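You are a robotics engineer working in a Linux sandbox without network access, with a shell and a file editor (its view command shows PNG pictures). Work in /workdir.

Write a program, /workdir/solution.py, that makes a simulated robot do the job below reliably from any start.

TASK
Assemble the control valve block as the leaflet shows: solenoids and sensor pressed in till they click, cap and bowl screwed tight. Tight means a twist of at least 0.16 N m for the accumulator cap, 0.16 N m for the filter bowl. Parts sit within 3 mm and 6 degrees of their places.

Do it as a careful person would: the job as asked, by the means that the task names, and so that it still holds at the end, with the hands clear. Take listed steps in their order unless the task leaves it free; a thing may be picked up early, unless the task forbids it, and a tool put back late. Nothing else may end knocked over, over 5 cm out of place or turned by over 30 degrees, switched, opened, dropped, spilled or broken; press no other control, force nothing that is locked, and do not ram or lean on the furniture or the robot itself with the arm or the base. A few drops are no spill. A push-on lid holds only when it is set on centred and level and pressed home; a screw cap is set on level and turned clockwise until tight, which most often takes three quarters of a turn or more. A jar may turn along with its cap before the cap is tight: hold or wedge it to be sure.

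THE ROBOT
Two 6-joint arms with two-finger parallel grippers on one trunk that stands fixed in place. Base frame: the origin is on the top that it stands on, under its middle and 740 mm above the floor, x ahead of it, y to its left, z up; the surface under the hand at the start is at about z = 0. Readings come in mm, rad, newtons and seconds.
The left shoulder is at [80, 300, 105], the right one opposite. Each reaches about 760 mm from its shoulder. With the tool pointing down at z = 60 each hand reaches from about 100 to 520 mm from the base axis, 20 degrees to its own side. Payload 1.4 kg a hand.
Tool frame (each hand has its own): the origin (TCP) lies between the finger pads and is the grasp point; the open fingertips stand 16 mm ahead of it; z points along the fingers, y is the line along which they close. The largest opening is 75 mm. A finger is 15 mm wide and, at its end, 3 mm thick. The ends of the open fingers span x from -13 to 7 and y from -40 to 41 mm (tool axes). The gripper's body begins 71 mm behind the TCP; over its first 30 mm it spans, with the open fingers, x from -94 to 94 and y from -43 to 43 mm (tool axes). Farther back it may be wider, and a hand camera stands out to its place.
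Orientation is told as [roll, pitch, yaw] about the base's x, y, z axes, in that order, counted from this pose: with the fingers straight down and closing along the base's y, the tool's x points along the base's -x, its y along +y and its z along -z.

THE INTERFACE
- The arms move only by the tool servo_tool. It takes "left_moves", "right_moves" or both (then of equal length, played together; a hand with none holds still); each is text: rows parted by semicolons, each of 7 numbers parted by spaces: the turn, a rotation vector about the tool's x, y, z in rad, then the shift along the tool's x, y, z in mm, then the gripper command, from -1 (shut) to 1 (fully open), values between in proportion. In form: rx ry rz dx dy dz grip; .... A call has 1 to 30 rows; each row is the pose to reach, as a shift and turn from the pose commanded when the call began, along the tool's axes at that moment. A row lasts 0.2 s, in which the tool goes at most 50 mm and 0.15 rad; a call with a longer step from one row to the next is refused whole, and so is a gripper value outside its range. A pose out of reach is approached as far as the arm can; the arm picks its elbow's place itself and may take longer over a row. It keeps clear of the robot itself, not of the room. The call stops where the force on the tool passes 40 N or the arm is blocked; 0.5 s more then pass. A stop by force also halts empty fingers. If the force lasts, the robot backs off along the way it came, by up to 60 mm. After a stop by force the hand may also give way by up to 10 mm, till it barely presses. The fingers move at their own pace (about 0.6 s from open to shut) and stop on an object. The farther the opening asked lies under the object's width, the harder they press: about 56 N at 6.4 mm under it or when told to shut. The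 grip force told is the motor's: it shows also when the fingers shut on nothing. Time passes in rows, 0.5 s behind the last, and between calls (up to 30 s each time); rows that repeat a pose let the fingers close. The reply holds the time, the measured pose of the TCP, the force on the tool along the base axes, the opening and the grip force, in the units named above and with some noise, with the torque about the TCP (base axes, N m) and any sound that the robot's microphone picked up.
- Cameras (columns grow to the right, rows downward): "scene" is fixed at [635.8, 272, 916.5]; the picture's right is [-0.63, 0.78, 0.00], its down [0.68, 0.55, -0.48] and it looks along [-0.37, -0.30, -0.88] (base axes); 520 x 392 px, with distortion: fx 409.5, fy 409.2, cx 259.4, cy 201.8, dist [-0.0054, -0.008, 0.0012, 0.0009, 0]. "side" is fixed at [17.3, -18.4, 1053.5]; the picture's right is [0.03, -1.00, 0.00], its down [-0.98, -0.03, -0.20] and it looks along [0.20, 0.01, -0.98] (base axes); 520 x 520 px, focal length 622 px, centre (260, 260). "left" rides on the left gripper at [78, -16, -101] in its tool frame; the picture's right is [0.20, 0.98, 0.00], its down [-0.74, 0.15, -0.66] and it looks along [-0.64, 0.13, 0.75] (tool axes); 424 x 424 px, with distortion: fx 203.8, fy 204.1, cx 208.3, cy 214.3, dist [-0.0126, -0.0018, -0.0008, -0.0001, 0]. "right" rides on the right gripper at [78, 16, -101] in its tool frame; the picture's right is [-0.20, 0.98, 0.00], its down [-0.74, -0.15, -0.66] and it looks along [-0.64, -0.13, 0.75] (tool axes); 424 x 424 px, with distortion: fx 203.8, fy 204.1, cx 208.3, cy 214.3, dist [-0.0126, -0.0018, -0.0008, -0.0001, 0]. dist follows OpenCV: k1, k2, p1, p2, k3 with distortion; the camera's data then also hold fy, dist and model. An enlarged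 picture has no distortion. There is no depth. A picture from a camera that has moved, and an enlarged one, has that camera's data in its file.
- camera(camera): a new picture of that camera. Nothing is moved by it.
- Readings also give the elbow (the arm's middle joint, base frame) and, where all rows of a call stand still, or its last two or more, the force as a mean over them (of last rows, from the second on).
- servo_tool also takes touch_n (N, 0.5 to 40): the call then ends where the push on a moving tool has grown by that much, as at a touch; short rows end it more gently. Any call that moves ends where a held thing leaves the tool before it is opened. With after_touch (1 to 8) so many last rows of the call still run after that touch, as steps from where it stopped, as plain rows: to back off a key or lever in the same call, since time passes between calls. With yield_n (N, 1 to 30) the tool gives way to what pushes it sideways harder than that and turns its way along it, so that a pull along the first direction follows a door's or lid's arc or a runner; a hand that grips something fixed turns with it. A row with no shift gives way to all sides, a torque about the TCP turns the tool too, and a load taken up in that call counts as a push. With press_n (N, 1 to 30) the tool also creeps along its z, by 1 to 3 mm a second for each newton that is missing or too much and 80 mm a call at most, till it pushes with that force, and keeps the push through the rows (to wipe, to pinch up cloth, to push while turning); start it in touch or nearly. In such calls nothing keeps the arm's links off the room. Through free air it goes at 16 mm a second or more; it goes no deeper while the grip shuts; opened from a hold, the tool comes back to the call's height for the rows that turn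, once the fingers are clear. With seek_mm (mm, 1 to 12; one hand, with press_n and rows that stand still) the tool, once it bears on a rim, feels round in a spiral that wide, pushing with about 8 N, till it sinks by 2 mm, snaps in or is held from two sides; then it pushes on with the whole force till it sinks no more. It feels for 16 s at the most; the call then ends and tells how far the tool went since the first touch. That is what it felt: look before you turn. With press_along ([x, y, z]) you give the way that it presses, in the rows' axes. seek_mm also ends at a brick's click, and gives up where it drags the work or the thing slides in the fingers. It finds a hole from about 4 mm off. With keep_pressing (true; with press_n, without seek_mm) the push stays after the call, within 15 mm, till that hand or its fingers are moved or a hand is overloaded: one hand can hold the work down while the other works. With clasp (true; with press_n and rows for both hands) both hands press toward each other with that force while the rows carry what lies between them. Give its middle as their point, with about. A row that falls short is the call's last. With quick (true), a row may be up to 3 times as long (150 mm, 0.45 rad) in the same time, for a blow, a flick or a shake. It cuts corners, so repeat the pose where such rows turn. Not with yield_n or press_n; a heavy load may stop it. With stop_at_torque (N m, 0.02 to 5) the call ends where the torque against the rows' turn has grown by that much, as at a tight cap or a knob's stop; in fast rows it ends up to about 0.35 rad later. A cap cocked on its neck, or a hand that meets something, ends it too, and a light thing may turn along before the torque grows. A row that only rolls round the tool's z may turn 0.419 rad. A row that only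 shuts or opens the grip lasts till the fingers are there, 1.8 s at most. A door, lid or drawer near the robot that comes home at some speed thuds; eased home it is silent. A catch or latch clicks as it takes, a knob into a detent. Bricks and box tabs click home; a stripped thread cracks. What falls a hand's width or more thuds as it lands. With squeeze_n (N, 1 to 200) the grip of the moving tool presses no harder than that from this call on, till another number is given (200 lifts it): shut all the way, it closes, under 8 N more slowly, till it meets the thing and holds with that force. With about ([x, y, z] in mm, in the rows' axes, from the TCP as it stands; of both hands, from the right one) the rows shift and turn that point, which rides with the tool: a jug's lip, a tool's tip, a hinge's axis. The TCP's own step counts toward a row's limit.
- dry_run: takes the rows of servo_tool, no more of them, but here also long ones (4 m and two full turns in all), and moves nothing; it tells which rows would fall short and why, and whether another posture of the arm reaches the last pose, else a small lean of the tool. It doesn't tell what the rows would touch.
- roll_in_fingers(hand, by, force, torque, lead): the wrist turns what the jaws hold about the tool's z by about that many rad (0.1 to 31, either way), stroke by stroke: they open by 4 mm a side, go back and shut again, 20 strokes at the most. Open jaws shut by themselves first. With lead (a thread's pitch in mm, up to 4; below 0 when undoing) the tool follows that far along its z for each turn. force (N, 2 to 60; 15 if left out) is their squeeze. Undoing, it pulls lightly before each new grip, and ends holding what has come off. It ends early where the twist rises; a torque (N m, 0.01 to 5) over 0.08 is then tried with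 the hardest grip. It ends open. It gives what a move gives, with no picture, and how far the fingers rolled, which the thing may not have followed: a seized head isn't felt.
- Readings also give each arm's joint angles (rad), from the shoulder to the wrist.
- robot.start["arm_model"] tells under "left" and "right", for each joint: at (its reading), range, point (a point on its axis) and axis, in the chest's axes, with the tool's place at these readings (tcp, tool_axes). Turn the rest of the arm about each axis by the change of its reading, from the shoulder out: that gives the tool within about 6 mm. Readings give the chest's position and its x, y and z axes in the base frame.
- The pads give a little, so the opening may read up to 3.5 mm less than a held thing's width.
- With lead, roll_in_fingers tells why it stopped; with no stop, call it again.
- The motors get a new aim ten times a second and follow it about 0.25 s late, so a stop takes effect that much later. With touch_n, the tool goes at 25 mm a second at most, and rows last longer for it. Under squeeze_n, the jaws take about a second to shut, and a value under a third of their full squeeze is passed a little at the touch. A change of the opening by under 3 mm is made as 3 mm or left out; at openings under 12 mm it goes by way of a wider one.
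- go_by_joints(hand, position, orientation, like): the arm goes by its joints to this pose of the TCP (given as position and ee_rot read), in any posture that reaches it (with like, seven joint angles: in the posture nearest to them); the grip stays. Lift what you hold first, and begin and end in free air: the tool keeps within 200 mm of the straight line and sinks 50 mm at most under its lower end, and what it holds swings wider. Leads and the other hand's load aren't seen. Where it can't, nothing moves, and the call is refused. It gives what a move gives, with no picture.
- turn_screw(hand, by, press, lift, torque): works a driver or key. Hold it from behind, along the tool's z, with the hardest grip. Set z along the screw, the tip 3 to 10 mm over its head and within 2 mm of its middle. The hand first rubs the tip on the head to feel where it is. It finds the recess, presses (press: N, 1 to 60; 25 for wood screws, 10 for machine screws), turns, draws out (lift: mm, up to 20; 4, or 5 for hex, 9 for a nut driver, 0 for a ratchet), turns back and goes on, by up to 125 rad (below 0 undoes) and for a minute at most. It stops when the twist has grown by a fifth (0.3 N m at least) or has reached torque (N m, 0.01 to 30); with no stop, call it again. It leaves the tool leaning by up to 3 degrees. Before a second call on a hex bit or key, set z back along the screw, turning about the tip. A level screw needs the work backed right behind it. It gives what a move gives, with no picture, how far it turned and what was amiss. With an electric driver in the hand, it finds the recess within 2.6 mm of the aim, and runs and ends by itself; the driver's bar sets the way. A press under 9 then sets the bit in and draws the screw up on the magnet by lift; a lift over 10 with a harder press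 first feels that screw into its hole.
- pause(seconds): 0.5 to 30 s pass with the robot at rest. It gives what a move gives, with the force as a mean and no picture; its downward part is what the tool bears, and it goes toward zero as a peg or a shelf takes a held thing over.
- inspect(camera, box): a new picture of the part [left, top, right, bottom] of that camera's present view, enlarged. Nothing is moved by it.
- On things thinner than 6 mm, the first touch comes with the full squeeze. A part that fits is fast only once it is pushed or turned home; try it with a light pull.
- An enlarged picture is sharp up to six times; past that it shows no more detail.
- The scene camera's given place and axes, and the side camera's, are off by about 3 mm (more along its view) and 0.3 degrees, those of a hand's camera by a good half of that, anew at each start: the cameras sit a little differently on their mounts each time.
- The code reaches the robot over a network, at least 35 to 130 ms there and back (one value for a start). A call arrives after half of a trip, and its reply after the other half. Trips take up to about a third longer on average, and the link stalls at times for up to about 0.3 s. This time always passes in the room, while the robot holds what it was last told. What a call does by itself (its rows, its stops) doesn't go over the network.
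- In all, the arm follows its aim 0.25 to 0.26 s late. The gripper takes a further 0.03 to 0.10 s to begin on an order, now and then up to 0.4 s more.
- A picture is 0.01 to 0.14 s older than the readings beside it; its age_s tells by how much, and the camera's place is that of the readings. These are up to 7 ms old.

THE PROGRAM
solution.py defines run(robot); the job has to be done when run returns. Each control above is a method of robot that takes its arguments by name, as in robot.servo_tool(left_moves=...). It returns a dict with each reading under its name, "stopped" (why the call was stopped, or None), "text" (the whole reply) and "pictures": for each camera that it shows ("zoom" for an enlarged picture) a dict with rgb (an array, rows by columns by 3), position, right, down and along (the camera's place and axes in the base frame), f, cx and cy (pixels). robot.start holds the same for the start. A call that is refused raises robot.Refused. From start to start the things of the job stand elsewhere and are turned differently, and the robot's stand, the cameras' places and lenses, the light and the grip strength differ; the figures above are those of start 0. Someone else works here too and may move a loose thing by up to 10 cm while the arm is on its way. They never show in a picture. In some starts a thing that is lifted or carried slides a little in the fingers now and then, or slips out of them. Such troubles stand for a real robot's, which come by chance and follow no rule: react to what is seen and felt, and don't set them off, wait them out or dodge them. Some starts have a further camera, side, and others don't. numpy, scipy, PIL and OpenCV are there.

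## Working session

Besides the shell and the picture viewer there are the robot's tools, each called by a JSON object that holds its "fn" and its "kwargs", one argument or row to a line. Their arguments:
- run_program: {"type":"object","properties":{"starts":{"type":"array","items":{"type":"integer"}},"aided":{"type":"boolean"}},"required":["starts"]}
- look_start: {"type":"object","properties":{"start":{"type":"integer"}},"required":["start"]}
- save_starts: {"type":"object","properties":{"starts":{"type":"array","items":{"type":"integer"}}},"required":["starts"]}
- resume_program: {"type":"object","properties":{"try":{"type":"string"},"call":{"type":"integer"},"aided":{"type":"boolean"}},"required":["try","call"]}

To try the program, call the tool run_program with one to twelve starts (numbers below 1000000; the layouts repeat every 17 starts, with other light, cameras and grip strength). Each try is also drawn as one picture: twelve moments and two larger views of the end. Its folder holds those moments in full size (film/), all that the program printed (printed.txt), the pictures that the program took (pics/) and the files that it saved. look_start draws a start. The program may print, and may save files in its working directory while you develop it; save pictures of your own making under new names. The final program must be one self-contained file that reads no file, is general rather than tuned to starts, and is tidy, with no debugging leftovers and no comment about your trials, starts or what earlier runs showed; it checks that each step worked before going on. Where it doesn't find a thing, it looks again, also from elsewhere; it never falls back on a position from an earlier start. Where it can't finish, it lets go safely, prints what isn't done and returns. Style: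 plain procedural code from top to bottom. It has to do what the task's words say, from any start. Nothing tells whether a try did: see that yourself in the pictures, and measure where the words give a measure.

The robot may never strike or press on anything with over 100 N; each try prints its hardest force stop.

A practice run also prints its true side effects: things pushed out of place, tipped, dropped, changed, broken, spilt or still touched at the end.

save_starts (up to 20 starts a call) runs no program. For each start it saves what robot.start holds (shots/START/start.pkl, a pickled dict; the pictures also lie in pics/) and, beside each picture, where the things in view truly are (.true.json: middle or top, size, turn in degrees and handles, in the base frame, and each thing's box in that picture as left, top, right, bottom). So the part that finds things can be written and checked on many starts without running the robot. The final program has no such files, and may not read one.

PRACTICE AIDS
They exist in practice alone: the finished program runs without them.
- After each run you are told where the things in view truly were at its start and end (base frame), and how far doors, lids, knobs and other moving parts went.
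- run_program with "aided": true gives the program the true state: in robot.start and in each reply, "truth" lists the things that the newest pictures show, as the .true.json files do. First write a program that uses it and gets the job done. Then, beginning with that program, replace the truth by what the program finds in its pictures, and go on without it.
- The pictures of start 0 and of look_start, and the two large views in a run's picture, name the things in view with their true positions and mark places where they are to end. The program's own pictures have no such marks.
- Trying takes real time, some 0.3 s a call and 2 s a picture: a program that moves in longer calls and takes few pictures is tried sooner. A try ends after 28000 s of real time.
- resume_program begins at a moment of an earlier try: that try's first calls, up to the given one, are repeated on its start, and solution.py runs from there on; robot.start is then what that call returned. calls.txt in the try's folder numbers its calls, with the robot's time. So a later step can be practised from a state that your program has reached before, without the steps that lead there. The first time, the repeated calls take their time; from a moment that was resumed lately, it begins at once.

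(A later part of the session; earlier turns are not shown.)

```bash
cd /workdir; wc -l src/*.py; cat src/a_base.py src/c_move.py
```

```text
  296 src/a_base.py
  244 src/b_pics.py
  341 src/b_pics2.py
  160 src/c_move.py
  352 src/d_plan.py
  267 src/e_find.py
  408 src/f_work.py
 2068 total
"""Assemble the control valve block as its leaflet shows.

Lengths are mm and angles rad. A pose is a 4 x 4 matrix in the base frame. The hand cameras
find everything; the block is also their target for calibrating the arms.
"""
import re
from functools import lru_cache
from itertools import chain, islice, product
from types import SimpleNamespace

import cv2
import numpy as np
from scipy.spatial.transform import Rotation

HANDS = ('left', 'right')
SIDE = {'left': 1.0, 'right': -1.0}
UP = np.array([0.0, 0.0, 1.0])


# ---------------------------------------------------------------- the things

def spool_profile(r, colour):
    outline = [(0, 0), (r - 1, 0), (r, 1), (r, 8), (3, 8), (3, 13), (r, 13), (r, 19), (3, 19), (3, 24), (r, 24),
               (r, 32), (4, 32), (4, 55), (3, 56), (0, 56)]
    return [(a, z, colour) for a, z in outline]


# Every part is a turned shape: (radius, height, colour of the face that starts there), from foot to top.
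PROFILES = {
    'piston': [(0, 0, 'steel'), (11, 0, 'steel'), (12, 1, 'steel'), (12, 5, 'dark'), (12, 8, 'steel'),
               (12, 26, 'dark'), (12, 29, 'steel'), (12, 33, 'steel'), (11, 34, 'steel'), (0, 34, 'steel')],
    'cap': [(0, 0, 'slate'), (16.3, 0, 'slate'), (19.5, 0, 'slate'), (19.5, 26, 'slate'), (17.5, 28, 'slate'),
            (0, 28, 'slate')],
    'cartridge': [(0, 0, 'dark'), (13, 0, 'dark'), (14, 1, 'dark'), (13.9, 3, 'orange'), (13.9, 42, 'dark'),
                  (14, 44, 'dark'), (13, 45, 'dark'), (0, 45, 'dark')],
    'bowl': [(0, 0, 'dark'), (19.3, 0, 'dark'), (22.5, 0, 'dark'), (22.5, 50, 'dark'), (20.5, 52, 'dark'),
             (0, 52, 'dark')],
    'sensor': [(0, 0, 'brass'), (3.3, 0, 'brass'), (4, 0.7, 'brass'), (4, 12, 'brass'), (10.5, 12, 'brass'),
               (10.5, 20, 'brass'), (9, 20, 'white'), (9, 35.3, 'white'), (6, 36, 'white'), (6, 44, 'white'),
               (0, 44, 'white')],
    'green': spool_profile(7, 'green'),
    'red': spool_profile(5, 'red'),
    'blue': spool_profile(8, 'blue'),
    'yellow': spool_profile(6, 'yellow'),
    'solenoid': [(0, 0, 'olive'), (9.5, 0, 'olive'), (10.5, 1, 'olive'), (10.5, 6, 'olive'), (14, 6, 'olive'),
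                 (14, 36, 'dark'), (14.25, 36, 'dark'), (14.25, 43, 'dark'), (7, 44, 'dark'), (7, 53, 'dark'),
                 (5.5, 53, 'dark'), (0, 53, 'dark')],
}
RADIUS = {kind: max(v[0] for v in profile) for kind, profile in PROFILES.items()}
HEIGHT = {kind: profile[-1][1] for kind, profile in PROFILES.items()}
LYING_SLOPE = {'sensor': -0.1}              # the others lie level
REVERSIBLE = ('piston', 'cartridge')        # the same at both ends

# The block's own frame lies on its top face; x points from the row of bores to the row of necks.
BLOCK_TOP = 56.0
BLOCK_FACE = (-55.0, 60.7, -111.8, 111.8)
BLOCK_PLATE = (-70.5, 73.0, -137.5, 137.5)
PLATE_TOP, BOLT_TOP = 10.0, 18.0
BORES = {'green': (-31.0, 81.0), 'red': (-31.0, 27.0), 'blue': (-31.0, -27.0), 'yellow': (-31.0, -81.0)}
ACCUMULATOR, FILTER, SENSOR_PORT = (31.0, 75.0), (31.0, -8.0), (31.0, -82.0)
NECK_TOP, NECK_RADIUS = 10.0, 17.0
RACK_DEPTH = 15.0                           # so much of a spool is hidden where it stands in the rack
LEAFLET = (420.0, 193.0, 265.0)             # its width, and the depth and height of its sloping face
RING_TINT = {'green': (-1.0, -0.4, -0.9), 'red': (0.0, -1.0, -1.0), 'blue': (-1.0, -0.7, 0.0),
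             'yellow': (0.1, -0.1, -1.0)}

S = SimpleNamespace()       # all that is known about this start; filled by run()


class Trouble(Exception):
    """A step did not work."""


# ---------------------------------------------------------------- geometry

def unit(v):
    return v / (np.linalg.norm(v, axis=-1, keepdims=True) + 1e-12)


def turn(vector):
    return cv2.Rodrigues(np.asarray(vector, float))[0]


def turn_vector(R):
    return Rotation.from_matrix(R).as_rotvec()


def about_x(a):
    return np.array([[1, 0, 0], [0, np.cos(a), -np.sin(a)], [0, np.sin(a), np.cos(a)]])


def about_y(a):
    return np.array([[np.cos(a), 0, np.sin(a)], [0, 1, 0], [-np.sin(a), 0, np.cos(a)]])


def about_z(a):
    return np.array([[np.cos(a), -np.sin(a), 0], [np.sin(a), np.cos(a), 0], [0, 0, 1]])


def pose(position=(0, 0, 0), R=np.eye(3)):
    T = np.eye(4)
    T[:3, :3], T[:3, 3] = R, position
    return T


def inverse(T):
    return pose(-T[:3, :3].T @ T[:3, 3], T[:3, :3].T)


def carry(T, points):
    return np.asarray(points, float) @ T[:3, :3].T + T[:3, 3]


def nudged(T, step):
    """T shifted by step[:3] and turned by step[3:] about its own origin, both in base axes."""
    return pose(T[:3, 3] + step[:3], turn(step[3:]) @ T[:3, :3])


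def difference(T, origin):
    """The step that nudges origin to T."""
    return np.r_[T[:3, 3] - origin[:3, 3], turn_vector(T[:3, :3] @ origin[:3, :3].T)]


def shifted(T, step):
    return pose(T[:3, 3] + step, T[:3, :3])


def raised(T, height):
    return shifted(T, height * UP)


def turned_about(T, point, vector):
    R = turn(vector)
    return pose(point + R @ (T[:3, 3] - point), R @ T[:3, :3])


def swing(a, b):
    """The shortest turn from direction a to direction b, as a vector."""
    axis = np.cross(a, b)
    if np.linalg.norm(axis) < 1e-9:
        axis = np.cross(a, [0.6, 0.8, 0.0])
    return unit(axis) * np.arccos(np.clip(a @ b, -1, 1))


def tilt_of(T):
    return np.arccos(np.clip(T[2, 2], -1, 1))


def middle_of(kind, T):
    return carry(T, HEIGHT[kind] / 2 * UP)


def circle(centre, radius, count):
    """Points on a level circle and its anticlockwise tangents."""
    a = np.arange(count) * 2 * np.pi / count
    out = np.c_[np.cos(a), np.sin(a), 0 * a]
    return np.asarray(centre, float) + radius * out, np.cross(UP, out)


def segment(start, end, count):
    start, end = np.array(start, float), np.array(end, float)
    return start + np.outer((np.arange(count) + 0.5) / count, end - start), np.tile(unit(end - start), (count, 1))


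# ---------------------------------------------------------------- the arms

DOWN = np.diag([-1.0, 1.0, -1.0])
MIRROR = np.diag([1.0, -1.0, 1.0, 1.0])
ARM_BASE = np.array([60.0, 300.0, 105.0])       # of the left arm; the right one is its mirror image
ARM_FOOT, ARM_FOOT_TOP = (23.0, 97.0, 199.0, 401.0), 52.0
UPPER_ARM, FOREARM, WRIST, HAND = 264.0, np.array([-60.0, 0.0, 245.0]), 74.0, np.array([44.0, 0.0, 166.3])
JOINT_LOW = np.array([-2.5, -1.45, 0.55, -1.5, 0.3, -1.97])
JOINT_HIGH = np.array([2.5, 1.95, 2.95, 1.5, 2.85, 1.97])
TIP = np.array([1.0, 0.0, 15.0])                # between the fingertips, in the tool frame


def arm_base(hand):
    return ARM_BASE * [1, SIDE[hand], 1]


def tool_pose(hand, q):
    R = about_z(-q[0])
    p = ARM_BASE + R @ [20.0, 0, 0]
    for angle, link in zip(q[1:4], (UPPER_ARM * UP, FOREARM, WRIST * UP)):
        R = R @ about_y(angle)
        p = p + R @ link
    R = R @ about_x(-q[4]) @ about_y(q[5]) @ about_x(np.pi / 2)
    T = pose(p + R @ HAND, R)
    return T if hand == 'left' else MIRROR @ T @ MIRROR


def joint_angles(hand, T):
    """The six joint angles for a tool pose; out of reach, the elbow comes out straight."""
    T = T if hand == 'left' else MIRROR @ T @ MIRROR
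    wrist = T[:3, 3] - T[:3, :3] @ HAND - ARM_BASE
    q1 = -np.arctan2(wrist[1], wrist[0])
    R = about_z(q1) @ T[:3, :3]
    q5 = np.arccos(np.clip(-R[1, 2], -1, 1))
    pitch = np.arctan2(R[0, 2], R[2, 2]) % (2 * np.pi)
    out, up = np.hypot(*wrist[:2]) - 20 - WRIST * np.sin(pitch), wrist[2] - WRIST * np.cos(pitch)
    fore = np.linalg.norm(FOREARM)
    bend = np.arccos(np.clip((out ** 2 + up ** 2 - UPPER_ARM ** 2 - fore ** 2) / (2 * UPPER_ARM * fore), -1, 1))
    q2 = np.arctan2(out, up) - np.arctan2(fore * np.sin(bend), UPPER_ARM + fore * np.cos(bend))
    q3 = bend + np.arctan2(-FOREARM[0], FOREARM[2])
    roll = about_x(q5) @ about_y(-pitch) @ R @ about_x(-np.pi / 2)
    return np.array([q1, q2, q3, pitch - q2 - q3, q5, np.arctan2(roll[0, 2], roll[0, 0])])


# The estimate holds the block's x, y and yaw, then for each arm: six joint offsets, the shift and
# turn of its foot, and the shift and turn of its camera's mount.
ARM_TERMS = {'left': slice(3, 21), 'right': slice(21, 39)}
ARM_GUESS = np.r_[0, 0, -0.01, 0.013, 0.003, 0.002, 1.5, 0, -4, 0, -0.015, 0, np.zeros(6)]
ARM_SPREAD = np.r_[0.007, 0.004, 0.007, 0.045, 0.025, 0.04, 10, 3, 3, 0.004, 0.004, 0.004,
                   np.full(3, 1.5), np.full(3, 0.003)]
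JOINT_SCATTER = np.array([0.0016, 0.0008, 0.0007, 0.001, 0.0008, 0.0008])


def joint_errors(hand, q, estimate):
    """How far the joints stand from their readings: their offsets, and their sag under the arm's weight."""
    wrist = 1.66 * np.sin(q[1] + q[2] + q[3]) - 0.14 * np.cos(q[5])
    elbow = wrist + 5.1 * np.sin(q[1] + q[2] - 0.24)
    shoulder = elbow + 8.2 * np.sin(q[1])
    sag = np.array([0, 0.85 * shoulder, 1.5 * elbow, 2.8 * wrist + 1.4 * np.tanh(10 * wrist), 0, 0]) / 1000
    return estimate[ARM_TERMS[hand]][:6] + sag


def foot_error(hand, estimate):
    foot = pose(arm_base(hand))
    return nudged(foot, estimate[ARM_TERMS[hand]][6:12]) @ inverse(foot)


def true_pose(hand, read, estimate):
    q = joint_angles(hand, read)
    return foot_error(hand, estimate) @ tool_pose(hand, q + joint_errors(hand, q, estimate))


def motor_angles(hand, T):
    """What the joints must read for the tool to be truly at T."""
    q = joint_angles(hand, inverse(foot_error(hand, S.estimate)) @ T)
    return q - joint_errors(hand, q - joint_errors(hand, q, S.estimate), S.estimate)


def reach_margin(hand, T):
    q = motor_angles(hand, T)
    return min((q - JOINT_LOW).min(), (JOINT_HIGH - q).min())


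def block_pose(estimate=None):
    x, y, yaw = (S.estimate if estimate is None else estimate)[:3]
    return pose((x, y, BLOCK_TOP), about_z(yaw))


def hand_pose(hand):
    return true_pose(hand, S.arms[hand].read, S.estimate)


def take_readings(reply):
    for hand, arm in S.arms.items():
        turned = Rotation.from_euler('xyz', reply[hand + '_ee_rot']).as_matrix()
        arm.read = pose(reply[hand + '_position'], turned @ DOWN)
        arm.width = reply[hand + '_grip_width']
        arm.force = np.array(reply[hand + '_contact_force'])
        arm.torque = np.array(reply[hand + '_wrist_torque'])
    return reply


def stance(hand, tip, yaw, lean):
    """The tool pose with the fingertips at a point, yawed from the arm's own direction and leaning outward."""
    out = np.asarray(tip, float) - arm_base(hand)
    R = about_z(np.arctan2(out[1], out[0]) + yaw) @ about_y(-lean) @ DOWN
    return pose(tip - R @ TIP, R)


def upper_arm_gap(hand, T, points):
    """How near points that ride with the tool come to its own upper arm."""
    q = joint_angles(hand, inverse(foot_error(hand, S.estimate)) @ T)
    link = pose(ARM_BASE + about_z(-q[0]) @ [20.0, 0, 0], about_z(-q[0]) @ about_y(q[1]))
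    x, y, z = carry(inverse(link), carry(tool_pose(hand, q), points) * [1, SIDE[hand], 1]).T
    return np.maximum(np.hypot(x, z - np.clip(z, 0, UPPER_ARM)) - 32, np.abs(y) - 38).min()


def within_reach(hand, T):
    """T, leant outward about the fingertips and drawn away from the arm's base no more than the arm needs; or None."""
    tip = carry(T, TIP)
    out = (tip - arm_base(hand)) * [1, 1, 0]
    near = max(0.0, 170 - np.linalg.norm(out))
    lean, away = 0.0, 0.0
    while lean < 1 and away < 100:
        leant = shifted(turned_about(T, tip, lean * np.cross(unit(out), UP)), (away + 2 * near * lean) * unit(out))
        if reach_margin(hand, leant) < 0:
            lean += 0.02
        elif np.linalg.norm(out) < 260 and upper_arm_gap(hand, leant, hand_points(hand, 40)) < 7:
            away += 4
        else:
            return leant
    return None


# ---------------------------------------------------------------- moving

TREMOR = 0.008 * np.array([0.5, 0.5, -1, 1, 1, 1])
OVERRUN = 70.0          # how far the hand goes on after it has lost what it held


def grip_value(width):
    return float(np.clip(width / 37.5 - 1, -1, 1))


def rows_for(hand, aims):
    """The rows for tool poses as the motors read them."""
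    arm = S.arms[hand]
    steps = [inverse(arm.aim) @ aim for aim in aims]
    rows = [(*turn_vector(step[:3, :3]), *step[:3, 3], grip_value(arm.grip)) for step in steps]
    return {hand + '_moves': '; '.join(' '.join('%.5f' % v for v in row) for row in rows)}


def aims_for(hand, poses):
    return [tool_pose(hand, motor_angles(hand, T)) for T in poses]


def robot_allows(hand, way, goals):
    """Whether the robot, which keeps its fingers clear of itself, would go on from this way to each of these poses."""
    way = way[::len(way) // 20 + 1]
    text = S.robot.dry_run(**rows_for(hand, aims_for(hand, way + goals)))['text']
    short = re.search(r'fall short: row ([\d, ]*\d)', text)
    if short: note('   dry', len(way), len(goals), text[:200])
    return short is None or int(short[1].split(',')[-1]) <= len(way)


def send(hand, aims, pushing=False):
    """Command tool poses, as the motors read them, one row each."""
    arm, start = S.arms[hand], carry(hand_pose(hand), TIP)
    reply = take_readings(S.robot.servo_tool(**rows_for(hand, aims)))
    fell_short = not pushing and np.linalg.norm(arm.read[:3, 3] - aims[-1][:3, 3]) > 12
    arm.aim = arm.read if reply['stopped'] or fell_short else aims[-1]
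    S.clicked |= re.search(r'^heard.*(snap|click)', reply['text'], re.MULTILINE) is not None
    if reply['stopped'] or fell_short or 'heard' in reply['text']: note('   !!', reply['stopped'], fell_short, re.findall('heard.*', reply['text']), arm.width, arm.force)
    if arm.held is not None and arm.width < 3:
        part, arm.held = arm.held, None
        way = carry(hand_pose(hand), TIP) - start
        part.last = start + unit(way) * max(0.0, np.linalg.norm(way) - OVERRUN)
        raise Trouble('the %s slipped out of the fingers' % part.kind)
    return reply


def paced(start, poses, speed):
    """Rows through these poses at so many mm a row, starting and ending gently."""
    poses = [start] + list(poses)
    steps = [difference(b, a) for a, b in zip(poses, poses[1:])]
    lengths = [max(np.linalg.norm(s[:3]) / speed, np.linalg.norm(s[3:]) / min(0.14, speed / 100), 1e-6) for s in steps]
    ends = np.cumsum(lengths)
    count = int(np.ceil(ends[-1])) + (ends[-1] > 1.5)
    pace = np.ones(count)
    pace[[0, -1]] = 0.5
    rows = []
    for place in np.cumsum(pace) / pace.sum() * ends[-1]:
        i = min(np.searchsorted(ends, place), len(steps) - 1)
        rows.append(nudged(poses[i], steps[i] * (1 - (ends[i] - place) / lengths[i])))
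    return rows


def follow(hand, poses, speed=40.0):
    """Take the tool through these true poses."""
    rows = paced(S.arms[hand].aim, aims_for(hand, poses), speed)
    for first in range(0, len(rows), 30):
        reply = send(hand, rows[first:first + 30])
        if reply['stopped']:
            break
    return reply


def arc(hand, start, end):
    """Poses from start to end, swinging about the arm's base and leaning as the joints need."""
    base = arm_base(hand)
    ends = []
    for T in (start, end):
        out = carry(T, TIP) - base
        heading = np.arctan2(out[1], out[0])
        ends.append((np.array([np.hypot(*out[:2]), heading, out[2]]), about_z(-heading) @ T[:3, :3]))
    (a, Ra), (b, Rb) = ends
    yaws = [np.arctan2(-R[0, 1], R[1, 1]) for R in (Ra, Rb)]
    rest = turn_vector(about_z(-yaws[1]) @ Rb @ (about_z(-yaws[0]) @ Ra).T)
    count = int(max(np.linalg.norm(difference(end, start)[:3]) / 12, abs(yaws[1] - yaws[0]) / 0.1,
                    np.linalg.norm(rest) / 0.1)) + 1
    poses = []
    for share in np.arange(1, count) / count:
        radius, heading, height = a + share * (b - a)
        R = about_z(heading + yaws[0] + share * (yaws[1] - yaws[0])) @ turn(share * rest) @ about_z(-yaws[0]) @ Ra
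        tip = base + [radius * np.cos(heading), radius * np.sin(heading), height]
        poses.append(within_reach(hand, pose(tip - R @ TIP, R)))
    return poses + [end]


def move(hand, goal, speed=10.0):
    """Go straight to a pose near by."""
    if follow(hand, [goal], speed)['stopped']:
        raise Trouble('the %s hand was stopped' % hand)


def rise(hand, height, speed=15.0):
    """Go straight up, leaning only where the joints need it."""
    here = hand_pose(hand)
    poses = [within_reach(hand, raised(here, h)) for h in np.linspace(0, height, int(height / 10) + 2)[1:]]
    follow(hand, [T for T in poses if T is not None] or [here], speed)


def settle(hand, goal, within=0.5):
    """Stand exactly at a pose. A dying tremor frees the joints from their friction; what is left over is corrected."""
    arm, q = S.arms[hand], motor_angles(hand, goal)
    tremor = [tool_pose(hand, q + size * TREMOR) for size in (1, 1, -0.8, -0.8, 0.6, 0.6, -0.4, -0.4, 0.2, 0.2, 0, 0)]
    far = 0
    for gain in (0.9, 0.6, 0.5, 0.5, 0.5):
        if send(hand, paced(arm.aim, tremor[-1:], 10)[-18:] + tremor)['stopped']:
            raise Trouble('the %s hand was stopped' % hand)
        miss = difference(goal, hand_pose(hand))
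        far = far + 1 if np.linalg.norm(miss[:3]) > 4.5 else 0
        if far > 1:
            raise Trouble('the %s hand is held up' % hand)
        arm.aim = nudged(arm.aim, -gain * miss)
        note('   settle', miss * [1, 1, 1, 57, 57, 57])
        if np.hypot(*miss[:2]) < within and abs(miss[2]) < 3 * within:
            break


def ease_off(hand):
    arm = S.arms[hand]
    send(hand, paced(arm.aim, [arm.read], 8))


def push_down(hand, force):
    """Push straight down till something clicks or the push has grown to this force, then ease off."""
    arm, start = S.arms[hand], S.arms[hand].aim
    for depth in range(4, 81, 4):
        reply = send(hand, [raised(start, 2 - depth), raised(start, -depth)], pushing=True)
        note('   push', depth, arm.read[:3, 3] - start[:3, 3], arm.force, arm.width)
        if S.clicked or reply['stopped'] or arm.force[2] > force:
            break
    ease_off(hand)


def set_grip(hand, width):
    S.arms[hand].grip = width
    return send(hand, [S.arms[hand].aim] * 2)


def begin(robot):
    vars(S).clear()
    S.robot, S.parts, S.holders, S.leaflet, S.working = robot, [], np.zeros((0, 3)), None, 'right'
    S.shunned, S.tried_spots, S.clicked = [], [], False
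    S.arms = {hand: SimpleNamespace(grip=75.0, held=None, hold=None) for hand in HANDS}
    S.estimate = np.r_[300.0, 0.0, 0.0, ARM_GUESS, ARM_GUESS]
    S.covariance = np.diag(np.r_[15.0, 15.0, 0.06, ARM_SPREAD, ARM_SPREAD] ** 2)
    take_readings(robot.start)
    for hand, arm in S.arms.items():
        arm.aim = arm.read
        arm.view = make_view(hand, robot.start['pictures'][hand])
```

```bash
cd /workdir; cat src/d_plan.py
```

```text
# ---------------------------------------------------------------- keeping clear

def box_points(low, high, counts):
    return np.stack(np.meshgrid(*[np.linspace(*v) for v in zip(low, high, counts)]), -1).reshape(-1, 3)


@lru_cache(None)
def hand_points(hand, width):
    """Points all over the fingers at this opening, the gripper's body, the wrist and the camera."""
    pieces = [box_points((-94, -44, -85), (8, 44, -62), (7, 6, 2)),
              box_points((-73, -29, -140), (-15, 29, -110), (3, 3, 2)),
              box_points((-135, -35, -205), (-10, 35, -140), (4, 3, 3)),
              box_points((25, -20, -122), (101, 20, -87), (6, 3, 3)) - [0, 17 * SIDE[hand], 0]]
    for z in (16, 11, 5, -2, -10, -19, -29, -40, -52):
        back, thick = (np.interp(-z, (-16, 6, 52), values) for values in ((-5, -25, -92), (3, 7.5, 27)))
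        row = box_points((back, width / 2, z), (7, width / 2 + thick, z), (int((7 - back) / 9) + 2, 2, 1))
        pieces += [row, row * [1, -1, 1]]
    return np.vstack(pieces)


def posts(skip=None):
    """Upright cylinders, as x, y, radius and top, round everything small that stands in the way."""
    found = [(0, 0, 32, 1100), (0, 0, 58, 60)] + [(*arm_base(hand)[:2], 52, 150) for hand in HANDS]
    found += [(*point[:2], 6, 21) for point in S.holders]
    necks = carry(block_pose(), [(*neck, NECK_TOP) for neck in (ACCUMULATOR, FILTER)])
    found += [(x, y, NECK_RADIUS, top) for x, y, top in necks]
    return np.array(found + part_posts(skip))


def gap(points, cylinders):
    """How near these points come to the cylinders, the block, the arms' feet or the leaflet."""
    low, high = points.min(0) - 30, points.max(0) + 30
    x, y, radius, top = cylinders.T
    near = cylinders[(x + radius > low[0]) & (x - radius < high[0]) & (y + radius > low[1]) & (y - radius < high[1])
                     & (top > low[2])]
    aside = np.linalg.norm(points[:, None, :2] - near[:, :2], axis=2) - near[:, 2]
    least = np.maximum(aside, points[:, 2:] - near[:, 3]).min(initial=30.0)
    local = carry(inverse(block_pose()), points).T
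    boxes = [(local, BLOCK_FACE, 0), (local, BLOCK_PLATE, BOLT_TOP - BLOCK_TOP),
             ((points[:, 0], np.abs(points[:, 1]), points[:, 2]), ARM_FOOT, ARM_FOOT_TOP)]
    for (x, y, z), (x0, x1, y0, y1), top in boxes:
        least = min(least, np.max([x0 - x, x - x1, y0 - y, y - y1, z - top], 0).min())
    if S.leaflet is not None:
        (x, y, z), (width, depth, height) = carry(inverse(S.leaflet), points).T, LEAFLET
        face = (z * depth - x * height) / np.hypot(depth, height)
        least = min(least, np.max([face, np.abs(y) - width / 2, z - height], 0).min() - 4)
    return least


def hand_gap(hand, T, width, cylinders):
    """The room round a hand and what it holds; without cylinders, only that over the table."""
    arm = S.arms[hand]
    points = hand_points(hand, round(width))
    if arm.held is not None:
        points = np.vstack([points, part_hull(arm.held.kind, arm.hold)])
    own, points = upper_arm_gap(hand, T, points), carry(T, points)
    room = (points[:, 2] + np.where(np.linalg.norm(points - carry(T, TIP), axis=1) < 45, 12, 0)).min()
    other_arm = (*arm_base(HANDS[hand == 'left'])[:2], 60, 450)
    return room if cylinders is None else min(room, own, gap(points, np.vstack([cylinders, other_arm])))


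def route(hand, start, end, height, radius):
    """Poses from start to end by way of a height, swinging at no more than a radius."""
    ends = []
    for T in (start, end):
        T = raised(T, max(0.0, height - carry(T, TIP)[2]))
        out = (carry(T, TIP) - arm_base(hand)) * [1, 1, 0]
        excess = np.linalg.norm(out) - np.clip(np.linalg.norm(out), 170, radius)
        ends.append([T, shifted(T, -excess * unit(out))])
    stops = [start] + [within_reach(hand, T) for T in ends[0] + ends[1][::-1]] + [end]
    if any(T is None for T in stops):
        return None
    poses = [T for a, b in zip(stops, stops[1:]) for T in arc(hand, a, b)]
    return None if any(T is None for T in poses) else poses


def clear_route(hand, start, end, widths):
    """The lowest route that keeps well clear at these openings, or else the clearest; None if none will do."""
    cylinders, best, most = posts(), None, -np.inf
    needed = min([14] + [hand_gap(hand, T, w, cylinders) - 3 for T in (start, end) for w in widths])
    for radius, height in [*product((700, 400), (105, 125, 150, 175)), (330, 200)]:
        poses = route(hand, start, end, height, radius)
        if poses is not None:
            room = min(hand_gap(hand, T, w, cylinders) for T in poses for w in widths)
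            if room > most:
                best, most = poses, room
            if room >= needed:
                break
    return best if most >= min(needed, 6) else None


def detours(hand, start, end):
    """Poses to go round by: either end swung aside, and one straight ahead of the arm."""
    swung = [turned_about(raised(T, max(0.0, 140 - carry(T, TIP)[2])), arm_base(hand), angle * UP)
             for angle in (0.4, -0.4, 0.8, -0.8) for T in (end, start)]
    poses = [within_reach(hand, T) for T in swung + [stance(hand, arm_base(hand) + [220, 0, 50], 0, 0.3)]]
    return [T for T in poses if T is not None and hand_gap(hand, T, 75, posts()) > 14]


def find_way(hand, goal, width):
    """Poses through free air to a goal, for the present opening and this one; None if there is no clear way."""
    if goal is None:
        return None
    start, widths = hand_pose(hand), {S.arms[hand].width, width}
    poses = clear_route(hand, start, goal, widths)
    for via in [] if poses else detours(hand, start, goal):
        out, back = clear_route(hand, start, via, widths), clear_route(hand, via, goal, widths)
        if out and back:
            return out + back
    return poses


def travel(hand, goal, width=None):
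    """Go to a pose in free air, and change the opening on the way."""
    arm = S.arms[hand]
    poses = find_way(hand, goal, arm.width if width is None else width)
    if poses is None:
        raise Trouble('there is no clear way for the %s hand' % hand)
    arm.grip = arm.grip if width is None else width
    if follow(hand, poses)['stopped']:
        raise Trouble('the %s hand was stopped on its way' % hand)


def park(hand):
    travel(hand, stance(hand, (250, 480 * SIDE[hand], 150), 0, 0.3))


def take_turn(hand):
    """Get the other hand out of this one's way."""
    if S.working != hand:
        park(S.working)
    S.working = hand


# ---------------------------------------------------------------- choosing a grasp

# For each kind: how far from its foot the fingertips take it when it stands and when it lies, and its width there.
GRASPS = {'piston': (21, 22, 24), 'cap': (10, 19, 39), 'cartridge': (22, 30, 27), 'bowl': (24, 34, 45),
          'sensor': (23, 33, 18), 'solenoid': (21, 30, 28), **{colour: (38, 45, 8) for colour in BORES}}
WIDTH = {kind: grasp[2] for kind, grasp in GRASPS.items()}
WIDE, NARROW = 14.0, 7.0        # how much wider than a part the fingers come down over it
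ASKEW = {'cap': 0.35, 'bowl': 0.25, 'piston': 0.2, 'cartridge': 0.15, 'solenoid': 0.1, 'sensor': 0.06}
LEANS = (0.37, 0.5, 0.25, 0.62, 0.1, 0.75, 0.0, -0.1, -0.2)
YAWS = sorted(np.arange(-1.8, 1.81, 0.15), key=abs)


def by_ends(hold):
    return abs(hold[1, 2]) > 0.7


def lean_for(hold):
    """The lean at which the hand has a part, held so, upright."""
    return np.arctan2(-hold[0, 2], -hold[2, 2])


def grasp_of(hand, T, width, opening):
    """A way to take a part: the hand, its pose, the part's width between the fingers, and their opening."""
    return SimpleNamespace(hand=hand, pose=T, width=width, opening=width + opening)


def merit_of(hand, T, width, rises, cylinders):
    """How good a pose is to work at, by the room round the hand there and at these heights over it.

    Poses like those that the robot refused, or that were tried before, count for less.
    """
    penalty = sum(cost for whose, other, cost in S.shunned
                  if whose == hand and np.linalg.norm((T - other) * [100, 100, 100, 1]) < 25)
    if penalty == np.inf or min(reach_margin(hand, raised(T, h)) for h in rises) < 0.02:
        return -np.inf
    room = min(hand_gap(hand, raised(T, h), width, cylinders) for h in rises)
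    return min(room, 15) - 3 * max(0, 6 - room) - penalty if room > 0.5 else -np.inf


def best_yaw(hand, tip, lean, width, rises, cylinders, tilt=np.zeros(3)):
    """The merit and pose of the best yaw for having the fingertips at a point."""
    best = (-np.inf, None)
    for yaw in YAWS:
        if 15 - 3 * abs(yaw) > best[0]:
            T = turned_about(stance(hand, tip, yaw, lean), tip, tilt)
            merit = merit_of(hand, T, width, rises, cylinders) - 3 * abs(yaw)
            best = (merit, T) if merit > best[0] else best
    return best


def top_of(part):
    return part_hull(part.kind, part.pose)[:, 2].max()


def best_pick(hand, part, lean, opening):
    """The merit and grasp for taking a part that stands on either end."""
    axis, (height, other, width) = part.pose[:3, 2], GRASPS[part.kind]
    tip = carry(part.pose, (height if axis[2] > 0 else HEIGHT[part.kind] - other) * UP)
    rises = np.linspace(0, top_of(part) + 10 - tip[2], 3)
    merit, T = best_yaw(hand, tip, lean, width + opening, rises, posts(skip=part), swing(UP, axis * np.sign(axis[2])))
    return merit, grasp_of(hand, T, width, opening)


def best_place(hand, part, seat, height, lean, spare=0.0):
    """The merit and pose for putting a part in its seat, held so high and with this lean, with some reach to spare."""
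    foot, cylinders = carry(block_pose(), seat.place + seat.home * UP), posts(skip=part)
    beside = cylinders[np.linalg.norm(cylinders[:, :2] - foot[:2], axis=1) > 3]
    rises = (max(0, BLOCK_TOP + 18 - foot[2] - height), seat.first - seat.home + 20 + spare)
    return best_yaw(hand, foot + height * UP, lean, WIDTH[part.kind] + 8, rises, beside)


def plan_carry(part, seat):
    """The best grasp for taking a standing part straight to its seat, as a plan; or None."""
    best, most = None, -np.inf
    for lean in LEANS if tilt_of(part.pose) < 0.5 else ():
        for hand in HANDS:
            cost = 12 * abs(lean - LEANS[0]) + np.linalg.norm(carry(block_pose(), seat.place) - arm_base(hand)) / 100
            if 30 - cost > most:
                merit, grasp = best_pick(hand, part, lean, WIDE)
                if merit + 15 - cost > most:
                    merit += best_place(hand, part, seat, GRASPS[part.kind][0], lean, 15)[0] - cost
                    best, most = ([grasp], merit) if merit > most else (best, most)
    return best


def best_lying_pick(hand, part, opening, way, height, width, across, lean, rolls):
    """The merit and grasp for taking a lying part at a height along it, at the best of these rolls about it.

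    The hand is yawed so far across the part's direction, and leans along it.
    """
    best, cylinders, point = (-np.inf, None), posts(skip=part), carry(part.pose, height * UP)
    over_ground = point[2] - part_hull(part.kind, part.pose)[:, 2].min()
    for roll in rolls:
        R = turn(roll * way) @ about_z(np.arctan2(way[1], way[0]) + across) @ about_y(-lean) @ DOWN
        deeper = min(5.0, over_ground - 3 - 6 * abs(R[2, 0]) - (width + opening) / 2 * abs(R[2, 1]))
        T = pose(point + deeper * turn(roll * way) @ -UP - R @ TIP, R)
        if deeper > -1.5:
            merit = merit_of(hand, T, width + opening, (0, 20, 40), cylinders) - 12 * abs(roll) - 13 * across
            best = (merit, grasp_of(hand, T, width, opening)) if merit > best[0] else best
    return best


def grasps_for(part, opening):
    """All ways to take a part however it stands or lies, the roomiest first. The narrow ones lie all along it."""
    kind, axis = part.kind, part.pose[:3, 2]
    leans = (0.7, 0.6, 0.78, 0.5, 0.37, 0.15, 0.0, -0.2, -0.4, -0.55, -0.63, -0.7)
    if abs(axis[2]) > 0.7:
        found = [best_pick(hand, part, lean, opening) for hand, lean in product(HANDS, leans)]
    else:
        thick = np.flatnonzero(part_shape(kind)[0] > 0.85 * RADIUS[kind]) / 4
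        places = [GRASPS[kind][1:]]
        places += [(z, 2 * RADIUS[kind]) for z in np.linspace(thick[0] + 6, thick[-1] - 6, 3) if opening == NARROW]
        ways = [(*place, 0, lean, (0, 0.25, -0.25, 0.5, -0.5)) for place, lean in product(places, leans)]
        ways += [(HEIGHT[kind] / 2, HEIGHT[kind], np.pi / 2, 0, [roll]) for roll in np.arange(-0.9, 0.91, 0.15)]
        found = [best_lying_pick(hand, part, opening, sign * axis, *way)
                 for hand, way, sign in product(HANDS, ways, (1, -1))]
    return [grasp for merit, grasp in sorted(found, key=lambda each: -each[0]) if merit > -np.inf]


def free_spots(hand, part):
    """Clear places on the table that this hand reaches well; first the roomy, near the block and not yet tried."""
    def cost(spot):
        tried = sum(np.linalg.norm(spot - other) < 60 for other in S.tried_spots)
        return np.linalg.norm(spot - block_pose()[:3, 3]) - 4 * gap(spot + outer, cylinders) + 100 * tried

    spots, cylinders = grid_of(*table_grid(35)).reshape(-1, 3), posts(skip=part)
    away = np.linalg.norm((spots - arm_base(hand))[:, :2], axis=1)
    spots = spots[(230 < away) & (away < 430) & (spots[:, 0] > 130)]
    inner, outer = (circle((0, 0, 5), radius, 12)[0] for radius in (25, 70))
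    return sorted([spot for spot in spots if gap(spot + inner, cylinders) > 28], key=cost)


def landings(hand, part, hold, quarters, least=7.0, first=()):
    """Ways to set a part, held so, on the table, as ((spot, yaw), tool pose); those given come first.

    It ends so many quarter turns from upright. It may be let go a little askew, to keep the hand at least so far
    over the table.
    """
    lean, slack = lean_for(hold), ASKEW.get(part.kind, 0)
    lean -= quarters * np.copysign(np.pi / 2, lean)
    lean += np.clip(np.clip(lean, -0.7, 0.8) - lean, -slack, slack)
    lean, possible = (0.2, quarters == 1) if by_ends(hold) else (lean, abs(lean) < 1.1)
    width, cylinders = (HEIGHT[part.kind] if by_ends(hold) else 2 * RADIUS[part.kind]) + WIDE, posts(skip=part)
    level = stance(hand, np.zeros(3), 0, lean)
    height = -part_hull(part.kind, level @ hold)[:, 2].min()
    room = hand_gap(hand, raised(level, height), width, None)
    if possible and room > least:
        for spot, yaw in chain(first, product(free_spots(hand, part), YAWS)):
            T = stance(hand, spot + height * UP, yaw, lean)
            if merit_of(hand, T, width, (max(0, 8 - room), 40), cylinders) > 7:
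                yield (spot, yaw), T


def at_rest(kind, T):
    """The pose in which a part comes to rest on the table when it is let go at T."""
    lying = unit(unit(T[:3, 2] * [1, 1, 0]) + LYING_SLOPE.get(kind, 0) * UP)
    T = turned_about(T, middle_of(kind, T), swing(T[:3, 2], UP * np.sign(T[2, 2]) if abs(T[2, 2]) > 0.7 else lying))
    return raised(T, -part_hull(kind, T)[:, 2].min())


def imagine(part, T, test):
    """What a test gives for the part at another pose."""
    before, part.pose = part.pose, T
    result = test()
    part.pose = before
    return result


def plan_shift(part, seat, grasps, quarters):
    """A grasp and a way to set the part down with it: upright, or on its side to be stood up next; or None."""
    def serves():
        return plan_shift(part, seat, grasps_for(part, WIDE), 0) if quarters else plan_carry(part, seat)

    tries = 0
    for grasp in grasps:
        hold = inverse(grasp.pose) @ part.pose
        for way, T in islice(landings(grasp.hand, part, hold, quarters), 0, 48, 6):
            tries += 1
            if tries < 40 and imagine(part, at_rest(part.kind, T @ hold), serves):
                return [grasp, quarters, way]
    return None


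def best_plan(part, seat):
    """The simplest plan for a part: a grasp and, if it must be set down on the way, how; or None."""
    plan = plan_carry(part, seat)
    for opening in (WIDE, NARROW):
        if plan is None:
            grasps = grasps_for(part, opening)
            plan = plan_shift(part, seat, grasps, 0) or plan_shift(part, seat, grasps, 1)
    return plan


def over(part, grasp):
    """The pose from which the hand comes down to take a part."""
    return within_reach(grasp.hand, raised(grasp.pose, max(top_of(part) + 25, 70) - carry(grasp.pose, TIP)[2]))


def plan_fetch(part, seat):
    """The best plan for a part that the robot allows, or None."""
    for _ in range(100):
        plan = best_plan(part, seat)
        if plan is None:
            break
        grasp, hand = plan[0], plan[0].hand
        take_turn(hand)
        if S.arms[hand].grip != grasp.opening:
            set_grip(hand, grasp.opening)
        way = find_way(hand, over(part, grasp), grasp.opening)
        around = [shifted(grasp.pose, step) for step in circle((0, 0, -2), 5, 6)[0]]
        descent = [raised(grasp.pose, h) for h in np.linspace(top_of(part) + 10 - carry(grasp.pose, TIP)[2], 0, 3)]
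        allowed = way is not None and robot_allows(hand, way, descent + around)
        S.shunned.append((hand, grasp.pose, 15 if allowed else np.inf))
        if allowed:
            return plan
    return None
```

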